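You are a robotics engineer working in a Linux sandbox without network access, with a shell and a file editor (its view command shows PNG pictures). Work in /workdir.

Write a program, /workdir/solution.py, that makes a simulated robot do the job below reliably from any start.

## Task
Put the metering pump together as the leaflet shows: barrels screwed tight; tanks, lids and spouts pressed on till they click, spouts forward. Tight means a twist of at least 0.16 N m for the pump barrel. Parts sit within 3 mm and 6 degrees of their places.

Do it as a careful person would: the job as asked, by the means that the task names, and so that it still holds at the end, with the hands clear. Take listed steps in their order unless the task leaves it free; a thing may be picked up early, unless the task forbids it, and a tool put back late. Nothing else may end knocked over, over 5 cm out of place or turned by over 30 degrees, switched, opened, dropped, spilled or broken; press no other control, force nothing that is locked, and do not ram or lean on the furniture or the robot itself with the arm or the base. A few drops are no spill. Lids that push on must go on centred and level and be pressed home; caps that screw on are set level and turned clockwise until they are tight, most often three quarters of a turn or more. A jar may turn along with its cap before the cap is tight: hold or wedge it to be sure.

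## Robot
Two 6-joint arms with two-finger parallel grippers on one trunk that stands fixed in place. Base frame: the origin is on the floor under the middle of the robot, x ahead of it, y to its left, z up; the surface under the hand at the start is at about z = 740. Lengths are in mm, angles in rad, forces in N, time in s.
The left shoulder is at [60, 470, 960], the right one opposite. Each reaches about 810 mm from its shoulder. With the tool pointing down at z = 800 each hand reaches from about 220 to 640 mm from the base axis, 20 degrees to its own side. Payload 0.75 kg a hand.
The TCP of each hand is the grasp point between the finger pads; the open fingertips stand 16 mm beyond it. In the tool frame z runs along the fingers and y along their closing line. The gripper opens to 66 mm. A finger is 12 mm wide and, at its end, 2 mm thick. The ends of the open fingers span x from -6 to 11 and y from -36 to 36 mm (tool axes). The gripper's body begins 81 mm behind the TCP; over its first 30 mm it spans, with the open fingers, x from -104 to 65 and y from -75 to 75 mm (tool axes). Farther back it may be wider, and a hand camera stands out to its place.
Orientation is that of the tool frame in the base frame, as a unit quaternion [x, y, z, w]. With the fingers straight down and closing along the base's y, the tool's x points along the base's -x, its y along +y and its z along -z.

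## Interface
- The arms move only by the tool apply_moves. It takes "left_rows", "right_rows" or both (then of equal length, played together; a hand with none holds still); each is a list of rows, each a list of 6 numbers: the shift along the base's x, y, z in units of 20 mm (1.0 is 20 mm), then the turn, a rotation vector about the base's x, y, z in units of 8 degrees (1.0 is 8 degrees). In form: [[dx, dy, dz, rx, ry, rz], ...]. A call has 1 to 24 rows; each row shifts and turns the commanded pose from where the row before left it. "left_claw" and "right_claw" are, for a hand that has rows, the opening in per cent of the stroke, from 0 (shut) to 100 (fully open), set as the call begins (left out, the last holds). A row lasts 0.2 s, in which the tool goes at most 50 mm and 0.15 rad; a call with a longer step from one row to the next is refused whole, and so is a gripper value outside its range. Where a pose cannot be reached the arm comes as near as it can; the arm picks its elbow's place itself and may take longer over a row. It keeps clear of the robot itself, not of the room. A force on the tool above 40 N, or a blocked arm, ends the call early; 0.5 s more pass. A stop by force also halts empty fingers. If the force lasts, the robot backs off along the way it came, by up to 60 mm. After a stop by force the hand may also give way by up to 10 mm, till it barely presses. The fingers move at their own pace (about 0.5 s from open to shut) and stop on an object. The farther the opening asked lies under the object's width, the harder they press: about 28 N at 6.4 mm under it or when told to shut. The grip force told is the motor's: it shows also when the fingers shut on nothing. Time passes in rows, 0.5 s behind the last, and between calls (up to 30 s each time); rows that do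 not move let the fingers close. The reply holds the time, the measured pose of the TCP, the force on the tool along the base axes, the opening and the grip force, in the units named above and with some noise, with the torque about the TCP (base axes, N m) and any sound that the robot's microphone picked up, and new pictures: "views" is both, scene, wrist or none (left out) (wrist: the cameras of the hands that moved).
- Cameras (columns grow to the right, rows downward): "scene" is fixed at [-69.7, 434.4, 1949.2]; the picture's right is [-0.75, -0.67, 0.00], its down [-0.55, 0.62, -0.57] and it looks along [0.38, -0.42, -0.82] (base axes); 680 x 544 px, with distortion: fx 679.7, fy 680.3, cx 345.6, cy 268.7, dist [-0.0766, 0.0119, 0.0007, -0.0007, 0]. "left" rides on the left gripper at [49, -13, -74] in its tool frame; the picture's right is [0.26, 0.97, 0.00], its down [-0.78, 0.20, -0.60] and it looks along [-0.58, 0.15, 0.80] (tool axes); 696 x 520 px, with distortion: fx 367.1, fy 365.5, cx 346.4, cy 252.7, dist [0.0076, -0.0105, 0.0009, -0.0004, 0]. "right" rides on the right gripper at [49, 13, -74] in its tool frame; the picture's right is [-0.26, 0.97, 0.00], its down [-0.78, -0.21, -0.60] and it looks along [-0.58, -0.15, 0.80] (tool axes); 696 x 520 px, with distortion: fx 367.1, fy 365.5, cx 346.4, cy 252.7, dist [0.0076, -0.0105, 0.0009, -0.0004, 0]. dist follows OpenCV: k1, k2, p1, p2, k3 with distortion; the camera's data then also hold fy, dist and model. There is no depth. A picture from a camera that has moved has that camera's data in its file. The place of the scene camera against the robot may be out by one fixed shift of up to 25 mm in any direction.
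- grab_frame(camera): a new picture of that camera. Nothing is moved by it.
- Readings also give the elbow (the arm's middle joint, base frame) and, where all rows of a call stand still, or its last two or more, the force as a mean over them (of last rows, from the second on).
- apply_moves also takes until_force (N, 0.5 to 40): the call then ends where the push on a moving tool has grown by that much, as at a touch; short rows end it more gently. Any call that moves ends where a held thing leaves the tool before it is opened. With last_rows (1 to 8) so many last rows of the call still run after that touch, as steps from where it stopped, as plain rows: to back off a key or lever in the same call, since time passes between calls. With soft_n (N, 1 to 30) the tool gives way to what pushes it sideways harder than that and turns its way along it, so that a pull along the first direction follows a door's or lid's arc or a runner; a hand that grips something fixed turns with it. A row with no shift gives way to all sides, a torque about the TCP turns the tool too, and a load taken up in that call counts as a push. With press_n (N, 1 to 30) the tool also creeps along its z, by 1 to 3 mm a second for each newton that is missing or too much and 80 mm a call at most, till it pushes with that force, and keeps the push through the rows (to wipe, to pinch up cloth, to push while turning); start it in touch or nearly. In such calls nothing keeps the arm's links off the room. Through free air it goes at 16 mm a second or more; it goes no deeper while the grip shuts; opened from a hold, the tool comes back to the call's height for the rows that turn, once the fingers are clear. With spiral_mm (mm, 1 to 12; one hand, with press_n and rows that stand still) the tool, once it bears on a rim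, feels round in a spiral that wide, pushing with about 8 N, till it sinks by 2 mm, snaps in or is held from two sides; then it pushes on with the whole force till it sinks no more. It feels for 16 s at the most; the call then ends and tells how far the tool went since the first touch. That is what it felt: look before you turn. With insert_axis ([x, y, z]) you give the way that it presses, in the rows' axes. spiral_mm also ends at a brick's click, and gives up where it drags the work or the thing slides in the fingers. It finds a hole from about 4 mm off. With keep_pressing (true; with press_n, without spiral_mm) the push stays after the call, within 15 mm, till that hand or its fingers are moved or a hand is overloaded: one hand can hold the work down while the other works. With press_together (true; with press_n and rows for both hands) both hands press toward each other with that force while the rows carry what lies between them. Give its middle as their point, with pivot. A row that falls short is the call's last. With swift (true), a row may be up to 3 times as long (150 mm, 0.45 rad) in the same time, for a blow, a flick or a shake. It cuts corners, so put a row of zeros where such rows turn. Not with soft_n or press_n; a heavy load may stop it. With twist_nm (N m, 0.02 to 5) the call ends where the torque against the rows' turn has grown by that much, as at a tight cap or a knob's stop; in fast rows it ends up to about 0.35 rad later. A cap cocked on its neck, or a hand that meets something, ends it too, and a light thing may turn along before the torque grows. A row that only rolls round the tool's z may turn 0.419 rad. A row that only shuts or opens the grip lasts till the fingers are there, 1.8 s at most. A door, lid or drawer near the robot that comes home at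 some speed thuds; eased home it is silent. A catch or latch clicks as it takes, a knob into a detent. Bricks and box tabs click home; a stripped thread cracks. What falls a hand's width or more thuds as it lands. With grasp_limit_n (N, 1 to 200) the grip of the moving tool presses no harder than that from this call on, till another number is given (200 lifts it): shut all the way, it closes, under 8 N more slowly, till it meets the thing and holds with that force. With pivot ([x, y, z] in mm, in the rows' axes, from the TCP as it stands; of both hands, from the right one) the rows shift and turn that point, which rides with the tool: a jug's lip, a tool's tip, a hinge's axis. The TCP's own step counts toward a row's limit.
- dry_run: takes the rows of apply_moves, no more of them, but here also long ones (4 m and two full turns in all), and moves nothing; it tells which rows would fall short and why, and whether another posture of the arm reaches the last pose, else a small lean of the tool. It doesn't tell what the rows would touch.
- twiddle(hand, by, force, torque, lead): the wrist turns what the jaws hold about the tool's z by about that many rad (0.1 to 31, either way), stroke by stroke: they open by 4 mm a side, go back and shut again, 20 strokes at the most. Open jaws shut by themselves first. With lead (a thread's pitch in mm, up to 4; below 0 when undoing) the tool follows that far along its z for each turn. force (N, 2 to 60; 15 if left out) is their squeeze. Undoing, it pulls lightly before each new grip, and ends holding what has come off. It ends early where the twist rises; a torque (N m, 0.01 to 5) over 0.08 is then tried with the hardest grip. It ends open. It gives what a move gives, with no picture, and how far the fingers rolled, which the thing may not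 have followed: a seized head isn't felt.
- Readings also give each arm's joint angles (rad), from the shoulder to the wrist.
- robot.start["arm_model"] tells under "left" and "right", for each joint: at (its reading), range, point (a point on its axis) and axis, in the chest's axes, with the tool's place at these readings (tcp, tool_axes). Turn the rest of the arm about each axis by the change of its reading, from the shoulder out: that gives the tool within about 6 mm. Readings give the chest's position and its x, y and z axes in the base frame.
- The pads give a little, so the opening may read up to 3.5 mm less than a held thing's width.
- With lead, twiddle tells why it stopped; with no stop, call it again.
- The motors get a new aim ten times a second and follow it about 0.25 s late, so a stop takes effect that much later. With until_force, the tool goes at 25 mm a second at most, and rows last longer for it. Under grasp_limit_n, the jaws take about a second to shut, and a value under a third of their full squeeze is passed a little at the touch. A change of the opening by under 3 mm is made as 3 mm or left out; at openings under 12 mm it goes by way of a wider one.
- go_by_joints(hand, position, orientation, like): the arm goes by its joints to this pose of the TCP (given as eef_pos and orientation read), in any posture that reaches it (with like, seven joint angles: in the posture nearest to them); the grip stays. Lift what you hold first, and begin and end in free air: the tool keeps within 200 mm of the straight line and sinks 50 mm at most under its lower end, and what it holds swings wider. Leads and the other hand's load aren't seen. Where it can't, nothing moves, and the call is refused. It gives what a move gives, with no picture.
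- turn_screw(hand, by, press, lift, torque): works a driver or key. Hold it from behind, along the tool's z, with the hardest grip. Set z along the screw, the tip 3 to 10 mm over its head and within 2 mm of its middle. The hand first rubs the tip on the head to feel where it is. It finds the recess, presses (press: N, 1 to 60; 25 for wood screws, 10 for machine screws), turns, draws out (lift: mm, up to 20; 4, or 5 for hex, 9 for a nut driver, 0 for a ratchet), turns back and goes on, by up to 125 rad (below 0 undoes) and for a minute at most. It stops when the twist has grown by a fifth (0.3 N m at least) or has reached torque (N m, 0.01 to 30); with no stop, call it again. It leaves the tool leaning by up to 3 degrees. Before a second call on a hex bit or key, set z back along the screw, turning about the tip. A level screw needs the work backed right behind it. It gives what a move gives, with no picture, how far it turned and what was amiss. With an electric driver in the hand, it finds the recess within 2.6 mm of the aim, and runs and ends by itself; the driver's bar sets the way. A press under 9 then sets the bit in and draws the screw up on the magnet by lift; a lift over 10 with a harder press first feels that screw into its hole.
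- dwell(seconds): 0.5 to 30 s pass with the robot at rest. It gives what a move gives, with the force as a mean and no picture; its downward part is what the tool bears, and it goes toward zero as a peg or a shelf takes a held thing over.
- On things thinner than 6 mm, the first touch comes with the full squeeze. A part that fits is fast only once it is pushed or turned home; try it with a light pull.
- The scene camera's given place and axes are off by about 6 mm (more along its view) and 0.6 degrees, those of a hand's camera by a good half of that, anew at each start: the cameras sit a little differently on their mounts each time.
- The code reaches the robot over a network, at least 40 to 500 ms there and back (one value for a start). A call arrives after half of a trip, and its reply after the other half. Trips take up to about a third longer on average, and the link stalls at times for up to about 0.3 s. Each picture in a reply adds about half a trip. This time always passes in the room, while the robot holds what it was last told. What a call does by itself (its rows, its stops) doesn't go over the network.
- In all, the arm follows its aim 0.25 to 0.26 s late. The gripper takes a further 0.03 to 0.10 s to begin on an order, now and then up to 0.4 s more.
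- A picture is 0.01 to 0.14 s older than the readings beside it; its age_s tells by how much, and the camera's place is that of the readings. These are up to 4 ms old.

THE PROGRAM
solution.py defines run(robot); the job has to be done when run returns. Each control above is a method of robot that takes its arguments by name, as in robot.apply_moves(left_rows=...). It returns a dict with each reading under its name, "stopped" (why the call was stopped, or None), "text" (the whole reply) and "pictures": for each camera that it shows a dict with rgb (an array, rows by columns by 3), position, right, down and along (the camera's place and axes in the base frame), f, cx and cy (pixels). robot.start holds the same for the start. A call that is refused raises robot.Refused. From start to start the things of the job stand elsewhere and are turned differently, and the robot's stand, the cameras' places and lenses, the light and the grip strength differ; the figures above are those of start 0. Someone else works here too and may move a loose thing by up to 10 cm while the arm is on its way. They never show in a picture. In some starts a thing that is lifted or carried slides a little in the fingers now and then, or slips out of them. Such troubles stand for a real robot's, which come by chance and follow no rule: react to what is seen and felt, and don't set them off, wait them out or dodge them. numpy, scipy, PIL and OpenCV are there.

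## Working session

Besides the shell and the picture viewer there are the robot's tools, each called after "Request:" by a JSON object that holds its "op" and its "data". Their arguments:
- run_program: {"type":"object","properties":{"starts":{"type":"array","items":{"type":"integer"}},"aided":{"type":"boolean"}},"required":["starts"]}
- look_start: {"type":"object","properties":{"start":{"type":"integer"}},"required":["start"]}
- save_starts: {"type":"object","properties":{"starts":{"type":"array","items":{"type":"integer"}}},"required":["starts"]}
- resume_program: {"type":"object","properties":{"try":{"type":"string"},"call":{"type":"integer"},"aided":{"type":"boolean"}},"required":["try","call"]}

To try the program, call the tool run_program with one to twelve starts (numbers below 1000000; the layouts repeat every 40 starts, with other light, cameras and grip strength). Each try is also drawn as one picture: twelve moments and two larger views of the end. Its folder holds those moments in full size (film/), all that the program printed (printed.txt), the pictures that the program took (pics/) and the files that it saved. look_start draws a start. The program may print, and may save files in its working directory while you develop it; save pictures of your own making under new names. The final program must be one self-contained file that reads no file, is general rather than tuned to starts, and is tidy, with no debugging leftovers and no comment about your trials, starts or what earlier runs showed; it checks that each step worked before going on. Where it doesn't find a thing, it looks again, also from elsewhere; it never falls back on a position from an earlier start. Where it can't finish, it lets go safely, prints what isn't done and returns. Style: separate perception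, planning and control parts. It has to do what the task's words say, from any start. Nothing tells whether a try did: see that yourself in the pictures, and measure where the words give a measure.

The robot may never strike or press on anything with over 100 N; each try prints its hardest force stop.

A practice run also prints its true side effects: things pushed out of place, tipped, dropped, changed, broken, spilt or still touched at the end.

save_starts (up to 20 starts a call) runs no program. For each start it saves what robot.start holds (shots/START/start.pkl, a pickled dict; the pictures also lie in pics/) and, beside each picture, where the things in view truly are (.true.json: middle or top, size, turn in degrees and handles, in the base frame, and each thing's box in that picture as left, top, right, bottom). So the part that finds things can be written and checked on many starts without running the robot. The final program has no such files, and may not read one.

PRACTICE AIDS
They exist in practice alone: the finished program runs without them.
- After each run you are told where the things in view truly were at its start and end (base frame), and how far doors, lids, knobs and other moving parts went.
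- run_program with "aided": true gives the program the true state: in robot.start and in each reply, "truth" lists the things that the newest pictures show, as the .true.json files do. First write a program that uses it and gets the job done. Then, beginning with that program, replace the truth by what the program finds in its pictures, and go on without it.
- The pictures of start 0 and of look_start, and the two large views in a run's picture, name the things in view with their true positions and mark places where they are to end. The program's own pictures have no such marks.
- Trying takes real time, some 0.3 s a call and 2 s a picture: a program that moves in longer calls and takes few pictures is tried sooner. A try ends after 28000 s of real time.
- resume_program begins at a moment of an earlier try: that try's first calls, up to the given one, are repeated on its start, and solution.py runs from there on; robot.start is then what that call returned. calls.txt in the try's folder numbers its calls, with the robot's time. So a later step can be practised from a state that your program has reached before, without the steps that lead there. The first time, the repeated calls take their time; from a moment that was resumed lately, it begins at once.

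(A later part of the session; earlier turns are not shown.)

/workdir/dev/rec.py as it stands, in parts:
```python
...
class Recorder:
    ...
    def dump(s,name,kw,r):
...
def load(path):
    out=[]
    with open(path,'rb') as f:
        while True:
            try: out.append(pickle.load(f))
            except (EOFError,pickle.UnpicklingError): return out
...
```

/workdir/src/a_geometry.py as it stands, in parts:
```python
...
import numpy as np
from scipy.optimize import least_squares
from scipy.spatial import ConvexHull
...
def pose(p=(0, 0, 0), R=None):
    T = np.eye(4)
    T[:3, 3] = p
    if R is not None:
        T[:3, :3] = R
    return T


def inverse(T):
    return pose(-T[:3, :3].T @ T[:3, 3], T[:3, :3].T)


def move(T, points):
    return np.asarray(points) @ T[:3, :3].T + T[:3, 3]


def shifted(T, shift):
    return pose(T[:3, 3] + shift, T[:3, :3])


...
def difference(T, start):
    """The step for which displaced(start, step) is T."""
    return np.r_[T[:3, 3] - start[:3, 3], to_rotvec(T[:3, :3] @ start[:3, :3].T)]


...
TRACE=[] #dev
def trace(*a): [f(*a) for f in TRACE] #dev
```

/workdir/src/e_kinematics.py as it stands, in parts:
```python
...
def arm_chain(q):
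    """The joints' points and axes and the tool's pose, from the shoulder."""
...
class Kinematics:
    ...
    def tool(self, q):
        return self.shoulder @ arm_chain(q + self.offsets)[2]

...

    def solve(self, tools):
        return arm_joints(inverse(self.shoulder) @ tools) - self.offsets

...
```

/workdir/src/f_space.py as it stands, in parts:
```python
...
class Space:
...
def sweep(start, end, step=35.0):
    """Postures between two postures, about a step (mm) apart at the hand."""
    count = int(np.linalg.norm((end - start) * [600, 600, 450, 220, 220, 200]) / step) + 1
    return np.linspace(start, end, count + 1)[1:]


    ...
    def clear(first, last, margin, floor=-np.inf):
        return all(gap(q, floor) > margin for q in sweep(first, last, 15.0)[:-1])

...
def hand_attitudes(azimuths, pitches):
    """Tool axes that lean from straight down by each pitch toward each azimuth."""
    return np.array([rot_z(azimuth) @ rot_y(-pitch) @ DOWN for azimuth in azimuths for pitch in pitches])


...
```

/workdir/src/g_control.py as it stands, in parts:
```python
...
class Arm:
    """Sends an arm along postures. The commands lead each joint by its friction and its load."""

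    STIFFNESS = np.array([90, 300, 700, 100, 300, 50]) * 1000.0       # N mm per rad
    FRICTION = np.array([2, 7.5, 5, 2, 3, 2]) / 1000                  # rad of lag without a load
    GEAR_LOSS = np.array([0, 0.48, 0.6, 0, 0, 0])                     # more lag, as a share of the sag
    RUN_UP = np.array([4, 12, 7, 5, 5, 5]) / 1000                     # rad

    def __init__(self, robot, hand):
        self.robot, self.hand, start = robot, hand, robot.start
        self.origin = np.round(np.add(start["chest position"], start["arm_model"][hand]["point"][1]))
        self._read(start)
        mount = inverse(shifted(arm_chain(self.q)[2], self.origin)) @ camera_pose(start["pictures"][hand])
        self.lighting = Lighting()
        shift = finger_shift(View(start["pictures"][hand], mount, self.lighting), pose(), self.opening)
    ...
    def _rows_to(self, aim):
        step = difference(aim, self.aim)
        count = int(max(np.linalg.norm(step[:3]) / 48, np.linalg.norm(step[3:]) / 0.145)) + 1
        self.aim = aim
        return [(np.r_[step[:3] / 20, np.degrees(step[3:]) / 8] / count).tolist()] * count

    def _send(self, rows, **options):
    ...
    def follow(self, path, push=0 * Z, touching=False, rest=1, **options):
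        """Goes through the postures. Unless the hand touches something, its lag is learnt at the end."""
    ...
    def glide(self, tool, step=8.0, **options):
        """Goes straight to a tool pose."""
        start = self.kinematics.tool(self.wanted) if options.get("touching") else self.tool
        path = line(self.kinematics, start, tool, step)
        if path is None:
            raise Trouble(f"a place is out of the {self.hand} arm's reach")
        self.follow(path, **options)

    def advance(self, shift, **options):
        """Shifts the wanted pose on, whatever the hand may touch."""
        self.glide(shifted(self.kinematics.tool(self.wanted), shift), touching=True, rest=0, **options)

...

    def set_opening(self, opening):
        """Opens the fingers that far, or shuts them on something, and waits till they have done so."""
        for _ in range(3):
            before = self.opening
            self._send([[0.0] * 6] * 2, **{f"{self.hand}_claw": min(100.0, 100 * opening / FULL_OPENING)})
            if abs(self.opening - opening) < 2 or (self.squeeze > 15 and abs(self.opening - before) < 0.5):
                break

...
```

```bash
cd /workdir; ls runs | tail -12; ls -la --time-style=full-iso runs/016_start15 runs/016_start20 | grep -E "log.txt|B.pkl|calls|printed"; grep -E "real=" runs/016_start20/log.txt | head -8;  grep -E "END" runs/016_start*/log.txt; grep -E "reached|shut" runs/016_start20/log.txt | head -12; cat dev/rec.py
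```

```text
015_start15
015_start20
016_start15
016_start20
017_start15
017_start20
018_start20
019_start15
019_start20
020_start15
020_start20
021_start20
-rw-r--r--  1 agent agent      172 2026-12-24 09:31:46.638488284 +0000 B.pkl
-rw-r--r--  1 agent agent 45551325 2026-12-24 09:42:30.287523732 +0000 calls.pkl
-rw-r--r--  1 agent agent    11082 1970-01-01 00:00:00.000000000 +0000 calls.txt
-rw-r--r--  1 agent agent    26130 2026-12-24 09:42:30.287523732 +0000 log.txt
-rw-r--r--  1 agent agent     2144 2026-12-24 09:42:30.287523732 +0000 printed.txt
-rw-r--r--  1 agent agent      172 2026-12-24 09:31:44.180905026 +0000 B.pkl
-rw-r--r--  1 agent agent 90746338 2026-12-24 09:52:57.179550173 +0000 calls.pkl
-rw-r--r--  1 agent agent    16607 1970-01-01 00:00:00.000000000 +0000 calls.txt
-rw-r--r--  1 agent agent    32220 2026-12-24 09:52:57.183550173 +0000 log.txt
-rw-r--r--  1 agent agent     1483 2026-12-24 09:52:57.183550173 +0000 printed.txt
      t=127 real=150 cpu=42
      t=390 real=420 cpu=45
      t=599 real=634 cpu=48
      t=696 real=726 cpu=51
      t=756 real=783 cpu=53
      t=776 real=796 cpu=54
      t=795 real=809 cpu=55
      t=802 real=814 cpu=55
runs/016_start15/log.txt:[468] END t=705 real=644 cpu=86
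runs/016_start20/log.txt:[690] END t=1420 real=1273 cpu=83
[62]    reached [-0.09 -0.31 -0.39  0.11  0.04  0.23]
[64]    shut 32.1 32.5 33.0 [ 1.24 -0.42  0.02  0.04 -0.3  -0.1 ]
[190]    reached [ 0.54 -0.16  0.14  0.    0.17 -0.14]
[192]    shut 27.7 28.5 33.0 [ 0.53 -0.01 -0.24  0.03  0.08 -0.11]
[296]    reached [ 1.68  0.5   1.31 -0.12 -0.38 -0.19]
[301]    shut 10.6 12 33.0 [ 0.65 -0.51  0.25 -0.03  0.13  0.15]
[354]    reached [-1.22  1.1  -0.95  0.26  0.07 -0.14]
[356]    shut 10.4 12 33.1 [-1.23  0.05 -1.51  0.11 -0.   -0.1 ]
"dev only: records calls and views"
import sys,pickle,time,cv2,numpy as np
sys.path.insert(0,'/workdir/src')
np.set_printoptions(precision=2,suppress=True,linewidth=200)
class Recorder:
    def __init__(s,robot): s.robot=robot; s.Refused=robot.Refused; s.truth=robot.start.get('truth'); s.start=robot.start; s.f=open('calls.pkl','wb'); s.n=0; s.t=0; s.seen={}; s.log=None; s.B=None; s.dump('start',{},robot.start)
    def dump(s,name,kw,r):
        d=dict(r); d['pictures']={c:{**p,'rgb':cv2.imencode('.png',np.ascontiguousarray(p['rgb']))[1]} for c,p in r.get('pictures',{}).items()}
        pickle.dump((name,kw,d),s.f); s.f.flush(); s.n+=1
        s.t=r.get('t',s.t)
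        if r.get('truth') and d['pictures']:
            s.truth=r['truth']
            for t in s.truth:
                if t['name']=='pump base' and s.B is None: s.B=np.r_[t['centre'][:2],750]; pickle.dump(s.B,open('B.pkl','wb'))
            new=[]
            for t in s.truth:
                if not all(k in t for k in ('size','tilt','foot_top_z','yaw')): continue
                key=(t['name'],t['size'][0]); c=np.array(t['centre'],float); old=s.seen.setdefault(key,[])
                if not any(np.abs(c-o).max()<1.5 and abs(t['tilt']-tl)<2 for o,tl in old[-6:]):
                    old.append((c,t['tilt']))
                    if s.B is not None and s.n>40: new.append(f"{t['name']} {(c-s.B).astype(int).tolist()} foot {t['foot_top_z'][0]-750} tilt {t['tilt']} yaw {t['yaw']:.0f}")
            if new and s.log: s.log('      TRUTH','; '.join(new))
    def __getattr__(s,name):
        def call(**kw):
            r=getattr(s.robot,name)(**kw); s.dump(name,kw,r); return r
        return call
def load(path):
    out=[]
    with open(path,'rb') as f:
        while True:
            try: out.append(pickle.load(f))
            except (EOFError,pickle.UnpicklingError): return out
def decode(d):
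    return {**d,'pictures':{c:{**p,'rgb':cv2.imdecode(p['rgb'],1)} for c,p in d['pictures'].items()}}
class Replay:
    class Refused(Exception): pass
    class End(BaseException): pass
    def __init__(s,run): s.calls=load(f'/workdir/runs/{run}/calls.pkl'); s.start=decode(s.calls[0][2]); s.n=1; s.truth=s.start.get('truth')
    def __getattr__(s,name):
        def call(**kw):
            if s.n>=len(s.calls): raise s.End()
            n,k,d=s.calls[s.n]; s.n+=1
            if n!=name or set(k)!=set(kw): print('DIVERGED at',s.n-1,n,list(k),name,list(kw)); raise s.End()
            if d.get('truth'): s.truth=d['truth']
            return decode(d)
        return call
```

```bash
cd /workdir; sed -n 1,400p runs/016_start20/log.txt | cut -c1-210 | awk 'NR>38 && NR<150'
```

```text
[62]    reached [-0.09 -0.31 -0.39  0.11  0.04  0.23]
[64]    shut 32.1 32.5 33.0 [ 1.24 -0.42  0.02  0.04 -0.3  -0.1 ]
[65]    standing 0.67 91 [ 0.89  0.06  0.13 -0.05 -0.17 -0.  ]
[67]       TRUTH pump barrel [1, -145, 55] foot 26.0 tilt 1 yaw 0
[67]    held 0.76 103 [ 0.    0.01 -0.03 -0.01  0.01 -0.  ] | moved 0.76 103 [ 0.    0.01 -0.03 -0.01  0.02 -0.01]
[67]   -->  1 [-18.  45.  30.] 0.2
[67]    aside [-43.44  11.74  34.5 ]
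[69]       TRUTH pump barrel [-63, 55, 92] foot 62.0 tilt 1 yaw 75
[69]    held 0.78 104 [ 0.02 -0.06 -0.08 -0.04  0.07  0.  ] | moved 0.78 104 [ 0.02 -0.06 -0.09 -0.05  0.07  0.05]
[69]    base 0.87 299 [ 0.2  -0.02  0.03  0.06 -0.04  0.04]
[72]       TRUTH pump barrel [-19, 44, 77] foot 47.0 tilt 0 yaw 75
[72]    held 0.72 83 [ 0.08 -0.03 -0.12 -0.06  0.01  0.  ] | moved 0.72 83 [ 0.09 -0.02 -0.12 -0.06  0.01  0.  ]
[72]    base 0.93 214 [ 0.02  0.06  0.12  0.02  0.02 -0.04]
[74]     settle [-0.88 -0.66 -1.59] [ 0.03 -0.07  0.09]
[75]     settle [-0.41 -0.23  0.16] [0.02 0.13 0.05]
[76]     settle [0.16 0.57 0.17] [0.06 0.12 0.01]
[77]     settle [-0.46 -0.54 -0.49] [0.04 0.02 0.1 ]
[78]     settle [-0.55 -0.26 -0.94] [-0.04  0.2   0.06]
[79]     settle [-0.16  0.12  0.48] [0.06 0.21 0.1 ]
[80]     lower 10.5 [-0.49 -0.3  11.34] [0.5 2.1 2.5] 
[81]     lower 8.5 [-0.42 -0.01  9.67] [2.3 3.2 2.5] 
[82]     lower 6.5 [-0.21 -0.18  7.04] [1.7 0.7 2.4] 
[83]     lower 4.5 [0.15 0.02 5.73] [2.2 3.  2.4] 
[84]     lower 2.5 [-0.1   0.01  4.83] [0.6 0.6 7.1] 
[85]     lower 0.5 [0.01 0.14 4.76] [0.9 0.3 9.7] 
[86]     turn 30 torque -0.08 [0.04 0.32 4.8 ] [12.6 13.9 -2.3] 32.1 
[87]     turn 60 torque -0.05 [ 0.45 -0.03  4.8 ] [ -9.6 -12.3   2.9] 32.1 
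[88]     turn 90 torque 0.05 [0.79 0.14 4.64] [ -8.1 -12.9   0.5] 32.1 
[94]     turn 120 torque 0.05 [-0.33 -1.42  5.05] [11.  10.1  1.1] 31.7 
[95]     turn 150 torque 0.07 [-0.87 -1.07  4.89] [ 9.9 11.6  1.1] 31.7 
[96]     turn 180 torque -0.04 [-1.15 -0.13  4.65] [-14.2 -17.    2.4] 31.7 
[97]     turn 210 torque -0.06 [-1.09  0.32  4.81] [-13.6 -17.6   0.9] 31.7 
[98]     turn 215 torque -0.01 [-0.63  0.45  4.88] [-12.2 -16.2   0.8] 31.7 
[104]     turn 245 torque 0.03 [-0.19 -0.81  3.36] [13.2 14.1 -2.1] 31.4 
[105]     turn 275 torque -0.06 [-0.54 -0.84  2.92] [10.1 12.6 -1. ] 31.4 
[106]     turn 305 torque -0.09 [-0.8  -0.05  3.27] [-12.  -14.9   0.7] 31.4 
[107]     turn 335 torque -0.05 [-0.67  0.32  3.  ] [-13.8 -17.4   0.5] 31.4 
[108]     turn 340 torque -0.01 [-0.4   0.32  3.07] [-10.8 -15.9   1.3] 31.4 
[114]     turn 370 torque -0.05 [-0.42 -0.09  2.57] [14.  13.1 -1.2] 31.5 
[115]     turn 400 torque -0.07 [-0.27 -0.08  2.57] [13.8 13.4 -2.1] 31.5 
[116]     turn 430 torque -0.06 [-0.25 -0.05  2.39] [-11.3 -13.1  -0.1] 31.4 
[117]     turn 460 torque 0.05 [0.18 0.16 2.57] [-10.3 -14.5  -0.2] 31.4 
[118]     turn 465 torque 0.06 [0.37 0.42 2.62] [-11.9 -16.1   0.3] 31.4 
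[124]     turn 495 torque -0.04 [-0.49 -0.75  1.69] [14.  12.2 -2.7] 31.7 
[125]     turn 525 torque -0.05 [-0.93 -1.01  1.35] [10.2 11.1 -3.9] 31.7 
[126]     turn 555 torque 0.00 [-0.96 -0.3   1.63] [-12.  -14.9   1.1] 31.7 
[127]     turn 585 torque -0.08 [-0.85  0.35  1.56] [-12.2 -17.4  -1. ] 31.7 
[128]     turn 590 torque -0.02 [-0.52  0.65  1.59] [-11.  -15.7   0. ] 31.7 
[134]     turn 620 torque -0.05 [-0.3  -0.45  1.77] [14.  14.  -1.1] 32.1 
[135]     turn 650 torque -0.02 [-0.4  -0.26  1.69] [12.3 13.5 -3.4] 31.9 
[136]     turn 680 torque -0.02 [-0.11 -0.29  1.55] [-12.6 -15.8   1.6] 31.9 
[137]     turn 710 torque -0.01 [-0.18  0.02  1.33] [-11.4 -16.    0.3] 31.9 
[138]     turn 715 torque 0.05 [-0.12  0.16  1.37] [-11.3 -15.6  -0.1] 31.9 
[144]     turn 745 torque -0.00 [-0.1  -0.37  1.55] [14.6 14.9 -1.6] 32.1 
[145]     turn 775 torque 0.06 [-0.39 -0.35  1.57] [ 9.  11.7 -4.1] 32.1 
[146]     turn 805 torque -0.05 [-0.03  0.08  1.66] [-11.3 -14.    1.9] 32.1 
[147]     turn 835 torque 0.02 [0.13 0.31 1.58] [-12.  -14.6   0.1] 32.1 
[148]     turn 840 torque 0.05 [0.42 0.45 1.59] [-10.8 -14.8  -0.7] 32.1 
[154]     turn 870 torque -0.01 [-0.41 -1.22  0.86] [12.1 11.2 -0.6] 31.9 
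[155]     turn 900 torque -0.06 [-1.18 -1.16  0.65] [ 9.5  9.2 -0.6] 31.9 
[156]     turn 930 torque 0.03 [-1.22 -0.47  0.62] [-11.8 -13.4   4.3] 31.9 
[157]     turn 960 torque 0.00 [-1.06  0.5   0.64] [-13.  -16.2   0.9] 31.9 
[158]     turn 965 torque 0.08 [-0.96  0.67  0.57] [ -9.2 -12.3   1.5] 31.9 
[164]     turn 995 torque -0.02 [-0.18  0.    0.17] [18.  16.2 -3.6] 31.4 
[165]     turn 1025 torque 0.10 [-0.32 -0.06 -0.01] [14.  15.6 -3.5] 31.4 
[166]     turn 1055 torque 0.07 [0.16 0.02 0.05] [-10.1 -13.    0.2] 31.4 
[167]     turn 1085 torque 0.44 [-0.68  0.06  0.25] [-11.6 -16.4  -0.2] 31.9 
[170]     settle [-0.89  0.92  0.95] [-0.04  0.31  0.07]
[171]     settle [-0.6  -1.06 -1.99] [-0.21  0.26  0.12]
[172]     settle [-0.47 -1.84 -2.7 ] [-0.48  0.38  0.05]
[173]     settle [0.62 0.8  0.88] [-0.2   0.33  0.22]
[176]     turn 1105 torque 0.48 [ 0.51 -0.42  0.4 ] [-6.4 -8.9 -1.7] 31.7 
[178]       TRUTH pump barrel [-18, 45, 59] foot 30.0 tilt 0 yaw 75
[178]    refit blue barrel 0.72 0.75 114 True [-0.43 -0.32  0.17 -0.07 -0.26 -0.  ]
[181]    refit blue barrel 0.65 0.68 99 True [-0.64 -0.39  0.29 -0.09 -0.21 -0.  ]
[181] ===== red barrel -1 0.0 [('right', 0, 28.5, [-7, -362, -1]), ('right', 0, 28.5, [-17, -45, 30])]
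      t=390 real=420 cpu=45
[185]    refit red barrel 0.85 0.88 82 True [-0.54  0.2   0.05  0.1   0.04  0.  ]
[185]    refit strainer 0.53 0.64 34 True [-1.09 -0.05 -0.04  0.04  0.   -0.  ]
[185]    refit strainer 0.45 0.72 37 True [-1.19  0.18 -0.1  -0.02 -0.11  0.  ]
[185]    refit red lid 0.78 0.96 10 False [-1.56 -0.33 -0.08 -0.02 -0.04  0.  ]
[185]    refit blue piston 0.6 0.75 25 False [-1.41 -0.41 -0.08  0.22 -0.15 -0.  ]
[185]    refit red piston 0.66 0.69 76 True [-1.5  -0.25  0.08  0.16 -0.11  0.  ]
[188]    refit red barrel 0.65 0.67 121 True [-0.41  0.    0.52  0.13 -0.25  0.  ]
[190]    reached [ 0.54 -0.16  0.14  0.    0.17 -0.14]
[192]    shut 27.7 28.5 33.0 [ 0.53 -0.01 -0.24  0.03  0.08 -0.11]
[193]    standing 0.72 70 [ 0.25 -0.01 -0.07 -0.12 -0.18 -0.  ]
[195]       TRUTH pump barrel [-5, -362, 55] foot 26.0 tilt 0 yaw -115
[195]    held 0.77 75 [-0.05  0.05  0.02  0.06  0.05  0.  ] | moved 0.77 75 [-0.05  0.05  0.02  0.06  0.05  0.  ]
[195]   -->  -1 [-17.78 -45.    30.09] 0.0
[195]    aside [-38.93  22.58  34.5 ]
[198]       TRUTH pump barrel [-58, -23, 93] foot 64.0 tilt 1 yaw -70
[198]    held 0.72 70 [-0.12 -0.04  0.05  0.01  0.08 -0.  ] | moved 0.72 71 [-0.09 -0.04 -0.14 -0.2   0.22  0.02]
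[198]    base 0.86 353 [-0.41  0.13 -0.5   0.12 -0.03  0.11]
[201]       TRUTH pump barrel [-20, -47, 72] foot 42.0 tilt 1 yaw -69
[201]    held 0.66 41 [-0.26 -0.08  0.06 -0.04  0.23 -0.  ] | moved 0.61 49 [-1.9  -2.38 -0.33 -3.67  2.93  0.06]
[201]    base 0.84 329 [ 0.17  0.2  -0.08  0.03 -0.05 -0.07]
[203]     settle [0.83 1.63 2.03] [ 0.11 -0.24  0.15]
[204]     settle [-0.01 -0.55 -0.83] [ 0.25 -0.22  0.14]
[205]     settle [-0.09 -0.34 -0.37] [ 0.26 -0.22  0.15]
[206]     lower 9.6 [-0.55 -0.72 10.26] [-6.  -4.8  2.6] 
[207]     lower 7.6 [-0.49 -0.63  8.51] [-2.7 -0.8  1.9] 
[208]     lower 5.6 [-0.19 -0.43  6.91] [-1.2 -1.   1.9] 
[209]     lower 3.6 [ 0.05 -0.25  5.53] [ 7.   6.3 10.6] 
[210]     lower 1.6 [ 0.08 -0.22  5.45] [ 5.8  7.3 11.9] 
[211]     turn 30 torque 0.02 [ 0.13 -0.17  5.43] [-10.3  -9.1   2.6] 27.6 
[212]     turn 60 torque 0.03 [ 0.14 -0.2   5.25] [ 3.3  2.1 -5.5] 27.6 
[213]     turn 90 torque 0.05 [ 0.1  -0.53  5.14] [11.1 11.9 -1.1] 27.6 
[214]     turn 115 torque 0.06 [ 0.15 -0.63  4.99] [ 4.7  4.8 -5.2] 27.6 
[219]     settle [ 0.33 -0.53 -2.  ] [-0.23  0.28  0.06]
[222]     turn 145 torque 0.04 [-0.22 -0.04  1.4 ] [-13.1 -10.5   1.8] 28.1 
```

```bash
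cd /workdir; python - <<'E'
import re
s=open('src/g_control.py').read()
a=s.index('    def advance(self'); b=s.index('    def set_opening')
s=s[:a]+'''    def shift(self, shift):
        """Shifts the command on without turning it at all, since the robot follows small turns in jerks."""
        self.wanted = self.kinematics.solve(shifted(self.kinematics.tool(self.wanted), shift))
        self._send(self._rows_to(shifted(self.aim, self.kinematics.shoulder[:3, :3].T @ shift)))

    def settle(self, tool, point, tolerance):
        """Comes down to a tool pose so that a point (in tool axes) ends at its place.

        No joint turns back on the last stretch, so that friction holds each one back evenly.
        """
        ways = self.kinematics.wrist_slopes(self.kinematics.solve(tool))
        ways *= np.where(np.linalg.solve(ways, -Z) > 0, 1, -1)
        lead, weight = ways @ self.RUN_UP, np.array([1, 1, 0.15])
        self.glide(shifted(tool, -1.6 * lead), step=12, rest=0)
        self.glide(shifted(tool, -lead), step=4)
        for _ in range(8):
            miss = (move(tool, point) - move(self.tool, point)) * weight
            trace('    settle', miss / weight, np.degrees(difference(self.tool, tool)[3:])) #dev
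            step = ways @ nnls(ways * weight[:, None], miss)[0]
            if np.linalg.norm(step * weight) < tolerance:
                break
            self.shift(self.GAIN * step)
        self.wanted = self.q

'''+s[b:]
s=s.replace("RUN_UP = np.array([4, 12, 7, 5, 5, 5]) / 1000                     # rad","RUN_UP = np.array([6, 12, 15]) / 1000                             # rad\n    GAIN = 0.6")
open('src/g_control.py','w').write(s)
s=open('src/a_geometry.py').read()
s=s.replace("import least_squares","import least_squares, nnls"); open('src/a_geometry.py','w').write(s)
s=open('src/e_kinematics.py').read()
s=s.replace('''    def solve(self, tools):''','''    def wrist_slopes(self, q):
        """How the wrist moves with each of the first three joints (columns, mm per rad)."""
        points, axes, _ = arm_chain(q + self.offsets)
        return self.shoulder[:3, :3] @ np.cross(axes[:3], points[3] - points[:3]).T

    def solve(self, tools):''')
open('src/e_kinematics.py','w').write(s)
E
cat > dev/exp14.py <<'E'
import sys; sys.path.insert(0,'/workdir/dev')
from rec import *
from g_control import *
def run(robot):
    robot=Recorder(robot); arms=[Arm(robot,h) for h in ('left','right')]; out=[]; rng=np.random.default_rng(0); errs=[]
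    TRACE.append(lambda *a: a[0]=='    settle' and errs.append(-a[1]))
    for a in arms: a.follow(sweep(a.q,a.parked))
    for a,p,az,pitch in ((arms[0],[420,20,880],-30,10),(arms[1],[500,-90,900],45,35),(arms[1],[480,20,880],65,45),(arms[0],[380,200,810],-20,0)):
        T=pose(p,hand_attitudes([math.radians(az)],[math.radians(pitch)])[0]); q=a.kinematics.solve(T)
        a.follow(sweep(a.q,q)); point=move(inverse(T),np.array(p)-40*Z); place=move(T,point)
        for tag,gain in (('A',0.6),('B',0.8)):
            a.GAIN=gain
            for k in range(3):
                a.glide(shifted(T,np.r_[rng.uniform(-15,15,2),35]),step=15); a.glide(shifted(T,Z*10),step=15)
                errs.clear(); a.settle(T,point,0.25); e=[]
                for j in range(3): a.shift(-Z*2); e.append(move(a.tool,point)-place)
                out.append((a.hand+str(pitch),tag,np.array(errs),np.array(e),a.q))
        a.follow(sweep(a.q,a.parked))
    pickle.dump(out,open('out.pkl','wb'))
E
cat > dev/an15.py <<'E'
from rec import *
f=lambda v: '('+' '.join(f'{x:4.1f}' for x in v)+')'
for run in sys.argv[1:]:
    for o in pickle.load(open(f'/workdir/runs/{run}/out.pkl','rb')):
        print(run[-2:],*o[:2],len(o[2]),f(o[2][0]),'..',*map(f,o[2][-2:]),'|',*map(f,o[3]))
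E
cp dev/exp14.py solution.py
```

```text
(no output)
```

Request:
{"op": "run_program", "data": {"starts": [15,20,3,4,5], "aided": true}}

```text
start 15: the program ran to its end; ended at 324 s after 286 calls; force stops 0; side effects: none; picture: runs/022_start15/film.png
truly, at the start (base frame, mm): strainer middle [526.0, -303.0, 767.0], turned 102.0 degrees; piston middle [370.0, -250.0, 795.0], turned 90.0 degrees; strainer middle [626.0, -367.0, 767.0], turned 64.0 degrees; piston middle [370.0, -310.0, 795.0], turned 90.0 degrees; yoke middle [430.0, 336.0, 770.0], turned 104.0 degrees; resin tank middle [628.0, 132.0, 797.0], turned -3.0 degrees; tank lid middle [566.0, 313.0, 759.0], turned 36.0 degrees; pump barrel middle [472.0, 142.0, 779.0], turned -92.0 degrees; spout middle [366.0, 358.0, 785.0], turned 173.0 degrees; hardener tank middle [579.0, -431.0, 797.0], turned -157.0 degrees; tank lid middle [508.0, -210.0, 759.0], turned 25.0 degrees; pump barrel middle [493.0, -444.0, 779.0], turned -150.0 degrees; spout middle [563.0, 193.0, 785.0], turned 155.0 degrees; pump base middle [435.0, -50.0, 770.0], turned -90.0 degrees; green carrying board middle [470.0, -50.0, 751.0], turned -90.0 degrees
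truly, at the end (base frame, mm): strainer middle [526.0, -303.0, 767.0], turned 102.0 degrees; piston middle [370.0, -250.0, 795.0], turned 90.0 degrees; strainer middle [626.0, -367.0, 767.0], turned 64.0 degrees; piston middle [370.0, -310.0, 795.0], turned 90.0 degrees; yoke middle [430.0, 336.0, 770.0], turned 104.0 degrees; resin tank middle [628.0, 132.0, 797.0], turned -3.0 degrees; tank lid middle [566.0, 313.0, 759.0], turned 36.0 degrees; pump barrel middle [472.0, 142.0, 779.0], turned -92.0 degrees; spout middle [366.0, 358.0, 785.0], turned 173.0 degrees; hardener tank middle [579.0, -431.0, 797.0], turned -157.0 degrees; tank lid middle [508.0, -210.0, 759.0], turned 25.0 degrees; pump barrel middle [493.0, -444.0, 779.0], turned -150.0 degrees; spout middle [563.0, 193.0, 785.0], turned 155.0 degrees; teal t-shirt middle [707.0, 618.0, 786.0], its own corners (two of the hem, then the upper outer ends) [[712.0, 646.0, 786.0], [614.0, 608.0, 741.0], [690.0, 644.0, 741.0], [780.0, 499.0, 741.0]], the middle of its top edge [695.0, 589.0, 747.0], 12% lying open

start 20: the program ran to its end; ended at 350 s after 273 calls; force stops 0; side effects: none; picture: runs/022_start20/film.png
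truly, at the start (base frame, mm): strainer middle [600.0, -399.0, 767.0], turned -77.0 degrees; piston middle [420.0, -250.0, 795.0], turned 90.0 degrees; strainer middle [527.0, -419.0, 767.0], turned -85.0 degrees; piston middle [420.0, -310.0, 795.0], turned 90.0 degrees; yoke middle [513.0, 235.0, 770.0], turned 102.0 degrees; resin tank middle [624.0, 131.0, 797.0], turned -137.0 degrees; tank lid middle [670.0, 272.0, 759.0], turned -7.0 degrees; pump barrel middle [484.0, -194.0, 779.0], turned 0.0 degrees; spout middle [405.0, 325.0, 785.0], turned -155.0 degrees; hardener tank middle [620.0, -213.0, 797.0], turned -175.0 degrees; tank lid middle [539.0, -259.0, 759.0], turned 80.0 degrees; pump barrel middle [478.0, -413.0, 779.0], turned -115.0 degrees; spout middle [563.0, 346.0, 785.0], turned 135.0 degrees; pump base middle [485.0, -50.0, 770.0], turned -90.0 degrees; green carrying board middle [520.0, -50.0, 751.0], turned -90.0 degrees
truly, at the end (base frame, mm): strainer middle [600.0, -399.0, 767.0], turned -77.0 degrees; strainer middle [527.0, -419.0, 767.0], turned -85.0 degrees; piston middle [420.0, -310.0, 795.0], turned 90.0 degrees; yoke middle [513.0, 235.0, 770.0], turned 102.0 degrees; resin tank middle [624.0, 131.0, 797.0], turned -137.0 degrees; tank lid middle [670.0, 272.0, 759.0], turned -7.0 degrees; pump barrel middle [484.0, -194.0, 779.0], turned 0.0 degrees; spout middle [405.0, 325.0, 785.0], turned -155.0 degrees; hardener tank middle [620.0, -213.0, 797.0], turned -175.0 degrees; tank lid middle [539.0, -259.0, 759.0], turned 80.0 degrees; pump barrel middle [478.0, -413.0, 779.0], turned -115.0 degrees; spout middle [563.0, 346.0, 785.0], turned 135.0 degrees

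start 3: the program ran to its end; ended at 333 s after 270 calls; force stops 0; side effects: none; picture: runs/022_start3/film.png
truly, at the start (base frame, mm): strainer middle [563.0, -119.0, 767.0], turned -152.0 degrees; piston middle [420.0, -150.0, 795.0], turned 90.0 degrees; strainer middle [564.0, -89.0, 767.0], turned -45.0 degrees; piston middle [420.0, -210.0, 795.0], turned 90.0 degrees; yoke middle [485.0, 374.0, 770.0], turned -95.0 degrees; resin tank middle [610.0, 260.0, 797.0], turned -90.0 degrees; tank lid middle [599.0, 380.0, 759.0], turned -112.0 degrees; pump barrel middle [407.0, 228.0, 779.0], turned 157.0 degrees; spout middle [694.0, 423.0, 785.0], turned 114.0 degrees; hardener tank middle [482.0, -219.0, 797.0], turned -51.0 degrees; tank lid middle [565.0, -262.0, 759.0], turned -152.0 degrees; pump barrel middle [486.0, -336.0, 779.0], turned -78.0 degrees; spout middle [402.0, 428.0, 785.0], turned -122.0 degrees; pump base middle [485.0, 50.0, 770.0], turned -90.0 degrees; green carrying board middle [520.0, 50.0, 751.0], turned -90.0 degrees
truly, at the end (base frame, mm): strainer middle [563.0, -119.0, 767.0], turned -152.0 degrees; piston middle [420.0, -150.0, 795.0], turned 90.0 degrees; strainer middle [564.0, -89.0, 767.0], turned -45.0 degrees; piston middle [420.0, -210.0, 795.0], turned 90.0 degrees; yoke middle [485.0, 374.0, 770.0], turned -95.0 degrees; resin tank middle [610.0, 260.0, 797.0], turned -90.0 degrees; tank lid middle [599.0, 380.0, 759.0], turned -112.0 degrees; pump barrel middle [503.0, 205.0, 779.0], turned 143.0 degrees; spout middle [694.0, 423.0, 785.0], turned 114.0 degrees; hardener tank middle [482.0, -219.0, 797.0], turned -51.0 degrees; tank lid middle [565.0, -262.0, 759.0], turned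 -152.0 degrees; pump barrel middle [486.0, -336.0, 779.0], turned -78.0 degrees; spout middle [402.0, 428.0, 785.0], turned -122.0 degrees

start 4: the program ran to its end; ended at 313 s after 278 calls; force stops 0; side effects: none; picture: runs/022_start4/film.png
truly, at the start (base frame, mm): strainer middle [555.0, -265.0, 767.0], turned 143.0 degrees; piston middle [370.0, -100.0, 795.0], turned 90.0 degrees; strainer middle [594.0, -256.0, 767.0], turned 145.0 degrees; piston middle [370.0, -160.0, 795.0], turned 90.0 degrees; yoke middle [529.0, 481.0, 770.0], turned -48.0 degrees; resin tank middle [400.0, 273.0, 797.0], turned -27.0 degrees; tank lid middle [557.0, 346.0, 759.0], turned 78.0 degrees; pump barrel middle [686.0, 292.0, 757.0], turned 85.0 degrees; spout middle [396.0, 494.0, 785.0], turned -108.0 degrees; hardener tank middle [615.0, -63.0, 797.0], turned -28.0 degrees; tank lid middle [649.0, -199.0, 756.0], turned 131.0 degrees; pump barrel middle [563.0, -202.0, 779.0], turned 71.0 degrees; spout middle [440.0, 345.0, 785.0], turned 98.0 degrees; pump base middle [435.0, 100.0, 770.0], turned -90.0 degrees; green carrying board middle [470.0, 100.0, 751.0], turned -90.0 degrees
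truly, at the end (base frame, mm): strainer middle [555.0, -265.0, 767.0], turned 143.0 degrees; piston middle [370.0, -100.0, 795.0], turned 90.0 degrees; piston middle [370.0, -160.0, 795.0], turned 90.0 degrees; yoke middle [529.0, 481.0, 770.0], turned -48.0 degrees; resin tank middle [356.0, 348.0, 797.0], turned -28.0 degrees; tank lid middle [557.0, 346.0, 759.0], turned 78.0 degrees; pump barrel middle [686.0, 292.0, 757.0], turned 85.0 degrees; spout middle [396.0, 494.0, 785.0], turned -108.0 degrees; hardener tank middle [615.0, -63.0, 797.0], turned -28.0 degrees; tank lid middle [649.0, -199.0, 756.0], turned 131.0 degrees; pump barrel middle [563.0, -202.0, 779.0], turned 71.0 degrees; spout middle [440.0, 345.0, 785.0], turned 98.0 degrees

start 5: the program ran to its end; ended at 340 s after 279 calls; force stops 0; side effects: none; picture: runs/022_start5/film.png
truly, at the start (base frame, mm): strainer middle [395.0, -67.0, 767.0], turned -76.0 degrees; piston middle [320.0, -50.0, 795.0], turned 90.0 degrees; strainer middle [457.0, -234.0, 767.0], turned -53.0 degrees; piston middle [320.0, -110.0, 795.0], turned 90.0 degrees; yoke middle [452.0, 451.0, 770.0], turned -19.0 degrees; resin tank middle [559.0, 363.0, 797.0], turned -156.0 degrees; tank lid middle [563.0, 480.0, 759.0], turned -4.0 degrees; pump barrel middle [416.0, 327.0, 779.0], turned 138.0 degrees; spout middle [346.0, 531.0, 785.0], turned -113.0 degrees; hardener tank middle [399.0, -179.0, 797.0], turned -55.0 degrees; tank lid middle [542.0, -205.0, 759.0], turned -85.0 degrees; pump barrel middle [382.0, -105.0, 779.0], turned -4.0 degrees; spout middle [341.0, 380.0, 785.0], turned -40.0 degrees; pump base middle [385.0, 150.0, 770.0], turned -90.0 degrees; green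 carrying board middle [420.0, 150.0, 751.0], turned -90.0 degrees; pump leaflet middle [714.0, 63.0, 873.0], turned -88.0 degrees
truly, at the end (base frame, mm): strainer middle [395.0, -67.0, 767.0], turned -76.0 degrees; piston middle [320.0, -50.0, 795.0], turned 90.0 degrees; strainer middle [457.0, -234.0, 767.0], turned -53.0 degrees; piston middle [320.0, -110.0, 795.0], turned 90.0 degrees; yoke middle [452.0, 451.0, 770.0], turned -19.0 degrees; resin tank middle [559.0, 363.0, 797.0], turned -156.0 degrees; tank lid middle [563.0, 480.0, 759.0], turned -4.0 degrees; pump barrel middle [416.0, 327.0, 779.0], turned 138.0 degrees; spout middle [346.0, 531.0, 785.0], turned -113.0 degrees; hardener tank middle [399.0, -179.0, 797.0], turned -55.0 degrees; tank lid middle [542.0, -205.0, 759.0], turned -85.0 degrees; pump barrel middle [382.0, -105.0, 779.0], turned -4.0 degrees; spout middle [341.0, 380.0, 785.0], turned -40.0 degrees
```

```bash
cd /workdir/dev; ls -la --time-style=full-iso ../runs/022*/B.pkl ../runs/022*/out.pkl | awk '{print $7,$9}'; python an15.py 022_start15 022_start20
```

```text
10:22:36.947231693 ../runs/022_start15/B.pkl
10:26:08.621019914 ../runs/022_start15/out.pkl
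10:22:34.716755938 ../runs/022_start20/B.pkl
10:26:23.813001280 ../runs/022_start20/out.pkl
10:22:33.836934049 ../runs/022_start3/B.pkl
10:26:03.411633949 ../runs/022_start3/out.pkl
10:22:33.586079109 ../runs/022_start4/B.pkl
10:25:56.632824660 ../runs/022_start4/out.pkl
10:22:55.199634378 ../runs/022_start5/B.pkl
10:26:33.205433328 ../runs/022_start5/out.pkl
15 left10 A 5 (-2.3 -1.3 12.5) .. (-2.0  0.2 -2.8) (-0.0  0.0 -3.6) | ( 0.2 -0.0 -5.3) ( 0.2 -0.0 -7.5) (-0.1  0.2 -11.0)
15 left10 A 7 (-3.0 -4.5 15.5) .. ( 1.1 -0.9 -5.1) ( 0.8  0.0 -7.7) | ( 0.6  0.4 -9.0) ( 0.5  0.7 -11.4) ( 0.5  0.5 -12.2)
15 left10 A 8 (-6.0 -1.8  5.0) .. (-0.4  2.1 -11.8) ( 0.2  2.1 -12.6) | ( 0.9  1.2 -14.0) ( 0.5  1.9 -17.6) ( 1.0  1.4 -18.1)
15 left10 B 3 (-5.3 -0.6  9.7) .. (-2.1 -0.6  3.2) (-0.0 -0.2  0.3) | (-0.1  0.7 -2.6) (-0.5  1.0 -5.0) (-0.7  1.2 -7.0)
15 left10 B 6 (-4.9 -1.7  9.9) .. (-0.5 -0.4  0.8) ( 0.7  0.4  0.6) | ( 0.6  0.3 -0.8) ( 0.5  0.7 -2.4) ( 0.4  0.6 -3.8)
15 left10 B 6 (-3.0 -1.7 13.3) .. (-0.7  2.2 -5.1) (-0.5  0.9 -7.6) | (-0.8  1.8 -10.7) (-0.6  1.6 -11.7) (-0.2  0.9 -13.0)
15 right35 A 7 (-3.4  2.4  7.8) .. (-0.8 -1.1 -7.3) (-0.3 -0.8 -7.8) | ( 0.8  0.0 -8.5) ( 1.2  0.5 -9.6) ( 0.9  0.1 -11.8)
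15 right35 A 4 (-3.8  2.4  8.0) .. (-2.2  0.4 -1.3) ( 0.0 -0.1 -1.8) | ( 0.1 -0.4 -3.8) ( 0.5 -0.3 -6.4) ( 0.9  0.1 -8.7)
15 right35 A 6 (-2.9  0.9  8.0) .. (-0.7 -0.3 -4.7) (-0.3 -0.3 -5.5) | ( 0.5  0.5 -5.4) ( 0.6  0.2 -7.4) ( 1.4  0.6 -8.8)
15 right35 B 4 (-3.4  2.1  4.8) .. (-1.1  1.0 -1.7) ( 0.3 -0.9 -2.3) | ( 1.0 -0.7 -3.4) ( 0.7 -0.8 -6.1) ( 0.9 -0.8 -8.1)
15 right35 B 7 (-1.3  3.7 13.4) .. (-0.6 -0.5 -3.9) (-0.6 -0.4 -4.6) | (-0.4 -1.0 -8.0) (-0.3 -1.0 -9.2) (-0.2 -0.9 -11.8)
15 right35 B 3 (-2.8  2.0  9.8) .. (-1.5  0.4  2.9) (-0.1 -0.2 -0.4) | ( 0.6 -0.8 -3.4) ( 0.6 -0.6 -4.5) ( 0.9 -1.0 -7.8)
15 right45 A 5 ( 3.8 -2.0  9.5) .. (-0.5 -0.1  0.1) (-0.6  0.4 -0.4) | (-1.1  0.4 -2.0) (-1.5 -0.1 -3.7) (-1.9 -0.1 -7.0)
15 right45 A 6 ( 2.0 -3.1  8.6) .. ( 0.1 -0.4 -0.2) (-0.3 -0.5 -1.8) | (-0.3 -0.4 -2.0) ( 0.1  0.1 -3.4) ( 0.3  0.1 -4.7)
15 right45 A 3 ( 2.2 -2.3  9.8) .. ( 1.0 -1.4  4.6) (-0.4 -0.1 -1.1) | (-0.1  0.4 -1.9) (-0.7  0.2 -4.5) (-0.8  0.2 -6.9)
15 right45 B 4 ( 2.3 -2.6 11.1) .. ( 0.4 -0.2 -1.4) ( 0.2  0.1 -1.6) | (-0.3  0.3 -4.0) (-0.3  0.2 -7.0) (-0.4  0.4 -8.3)
15 right45 B 5 ( 1.3 -3.3  7.3) .. ( 0.1 -0.5 -2.6) (-0.9 -0.1 -3.3) | (-0.8  0.0 -6.1) (-1.2 -0.0 -7.9) (-1.0  0.8 -8.9)
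15 right45 B 7 ( 3.7 -1.6  9.2) .. (-2.0 -0.6 -6.2) (-1.9 -0.4 -7.4) | (-2.0  0.3 -10.6) (-2.6  0.1 -13.8) (-2.1  0.5 -15.4)
15 left0 A 4 (-1.1 -3.4  9.3) .. (-0.0 -0.9  2.3) ( 0.6  0.4  0.2) | ( 0.7  0.5 -2.1) ( 0.4  0.6 -4.2) ( 0.6  0.9 -6.3)
15 left0 A 5 (-1.5 -3.6  8.2) .. (-0.3 -1.3 -1.5) (-0.0  0.1 -2.2) | ( 1.0  0.6 -3.2) ( 0.5  1.0 -5.3) ( 0.5  1.3 -6.6)
15 left0 A 5 ( 0.6 -3.9  8.8) .. (-0.5 -0.6  0.4) (-0.3  0.0 -0.8) | ( 0.2  0.2 -1.0) (-0.3  0.5 -4.5) (-0.4  0.9 -5.7)
15 left0 B 5 (-0.2 -1.9  9.1) .. (-0.5 -0.7 -0.9) (-0.3  0.4 -2.2) | (-0.2  0.6 -3.2) (-0.8  0.9 -6.2) (-0.0  0.5 -7.5)
15 left0 B 8 ( 0.0 -2.6  7.6) .. (-1.5  1.4 -6.3) (-1.3  1.4 -8.5) | (-1.2  1.3 -10.8) (-0.3  0.4 -12.4) (-0.3  0.6 -14.4)
15 left0 B 4 ( 0.1 -4.0  9.0) .. (-0.1 -1.0  0.4) ( 0.0  0.4 -0.2) | (-0.2  0.4 -2.2) (-0.3  0.7 -4.7) (-0.1  1.2 -7.1)
20 left10 A 7 (-3.4 -2.1 10.2) .. (-0.0  0.7 -1.1) ( 0.1  0.5 -1.5) | ( 0.3  0.4 -2.3) ( 0.4  0.1 -4.6) ( 0.4  0.5 -6.4)
20 left10 A 5 (-3.4 -1.3  9.2) .. ( 0.1 -0.7  1.6) ( 0.6  0.3 -0.5) | ( 0.2  1.2 -2.9) ( 0.6  0.2 -3.5) ( 0.7  0.4 -5.3)
20 left10 A 8 (-3.2 -1.9 11.4) .. (-0.1  1.0 -4.7) (-0.1  1.2 -5.5) | ( 0.6  0.5 -7.3) ( 1.1  0.1 -7.8) ( 0.9  0.2 -10.3)
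20 left10 B 4 (-3.5 -2.0 12.2) .. (-0.1 -0.5  0.9) ( 0.8  0.4 -0.4) | ( 0.9  0.4 -2.7) ( 0.7  0.4 -4.3) ( 0.7  0.5 -7.0)
20 left10 B 3 (-3.7 -2.1 11.5) .. (-0.9 -0.0  3.3) (-0.0 -0.1 -0.5) | ( 0.2 -0.1 -3.1) (-0.0  0.1 -4.7) ( 0.2 -0.1 -5.8)
20 left10 B 4 (-3.1 -2.0 11.5) .. (-0.3 -0.4  0.0) (-0.1 -0.0 -0.5) | (-0.1 -0.1 -2.7) ( 0.4 -0.1 -4.2) ( 0.1  0.4 -6.8)
20 right35 A 7 (-2.7  2.7  8.9) .. (-0.4 -0.5 -1.3) (-0.3 -0.5 -2.8) | ( 0.4  0.2 -4.0) ( 0.5  0.0 -5.5) ( 1.1  0.3 -7.5)
20 right35 A 5 (-2.3  4.0  8.1) .. (-0.3  0.1  1.0) ( 0.1  0.1 -0.8) | (-0.1 -0.1 -2.0) (-0.2 -0.1 -4.2) (-0.3 -0.1 -6.0)
20 right35 A 7 (-3.3  3.8  8.7) .. (-0.4  0.1 -0.8) (-0.2 -0.5 -2.3) | ( 0.3 -0.1 -2.1) ( 0.8 -0.1 -5.3) (-0.1 -0.7 -7.1)
20 right35 B 4 (-3.1  1.2  7.6) .. (-0.5 -0.5 -0.2) ( 0.1 -0.2 -2.7) | ( 0.5  0.1 -3.0) ( 0.7  0.0 -5.3) ( 1.0 -0.0 -6.5)
20 right35 B 4 (-3.6  3.3  9.0) .. (-0.1  0.6  0.7) ( 0.3  0.1 -0.6) | ( 0.3 -0.3 -2.1) ( 0.0 -0.5 -4.6) (-0.3 -0.9 -6.2)
20 right35 B 3 (-3.0  3.6  8.6) .. (-0.8  0.7  2.5) ( 0.1 -0.4  0.8) | ( 0.3 -0.3 -1.6) ( 0.6 -0.3 -3.3) ( 0.7 -0.3 -5.3)
20 right45 A 5 ( 3.5 -1.6 11.8) .. ( 0.3 -0.6  0.4) ( 0.1 -0.1 -0.4) | ( 0.2 -0.2 -2.0) ( 0.1  0.0 -4.0) (-0.6 -0.6 -6.3)
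20 right45 A 7 ( 2.7 -1.9  9.7) .. (-0.3 -0.8 -2.9) (-0.4 -0.3 -2.9) | (-0.3  0.1 -4.6) (-0.3  0.0 -6.2) (-0.3  0.4 -6.7)
20 right45 A 5 ( 3.1 -1.9 10.7) .. ( 0.4 -0.4 -0.3) (-0.3  0.2 -0.8) | (-0.1  0.4 -1.5) (-0.2  0.5 -3.0) (-0.1  0.6 -4.8)
20 right45 B 3 ( 3.8 -2.9  8.3) .. ( 1.5 -0.3  2.9) (-0.7  0.3  0.0) | (-0.9  0.4 -2.4) (-1.1  0.5 -3.7) (-1.4  1.0 -6.7)
20 right45 B 4 ( 3.3 -2.8  9.7) .. (-0.9 -0.6 -1.2) (-0.9 -0.6 -4.2) | (-0.7 -0.3 -6.0) (-0.8 -0.2 -7.9) (-0.5 -0.2 -10.0)
20 right45 B 3 ( 3.0 -2.4  9.7) .. ( 1.3 -1.3  1.6) (-0.2 -0.5 -1.8) | (-0.6 -0.0 -2.6) (-1.1 -0.1 -5.7) (-0.4  0.4 -5.9)
20 left0 A 4 ( 0.6 -5.0  9.5) .. (-0.4 -1.3  1.0) ( 0.2  0.1  0.4) | ( 0.5 -0.0 -1.4) ( 0.5  0.2 -3.0) (-0.7  1.1 -5.6)
20 left0 A 5 ( 0.3 -5.1  8.2) .. ( 0.2 -0.2  0.5) (-0.0  0.1  0.2) | ( 0.8  0.5 -1.4) ( 0.8  0.8 -2.9) ( 0.5  1.0 -5.8)
20 left0 A 4 (-0.6 -4.1  7.9) .. ( 0.4 -0.8  1.6) ( 0.0  0.3  0.8) | (-0.2  0.0 -1.3) (-0.3  0.3 -3.9) (-0.6  0.8 -6.2)
20 left0 B 5 ( 0.1 -4.1  8.6) .. (-0.5  0.2 -0.9) ( 0.1  0.6 -1.7) | (-0.0  0.9 -3.7) ( 0.5  0.8 -5.7) ( 0.2  0.8 -7.4)
20 left0 B 4 ( 0.6 -4.5  9.2) .. ( 0.5  0.1  0.1) ( 0.2  0.3 -0.6) | ( 0.2  0.5 -2.6) ( 0.0  0.5 -4.4) (-0.5  1.1 -6.8)
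20 left0 B 3 ( 0.2 -4.5  9.3) .. (-0.9 -2.5  2.4) (-0.2  0.2 -0.0) | (-0.1  0.0 -1.9) (-0.5  0.5 -3.5) (-0.0  0.2 -5.9)
```

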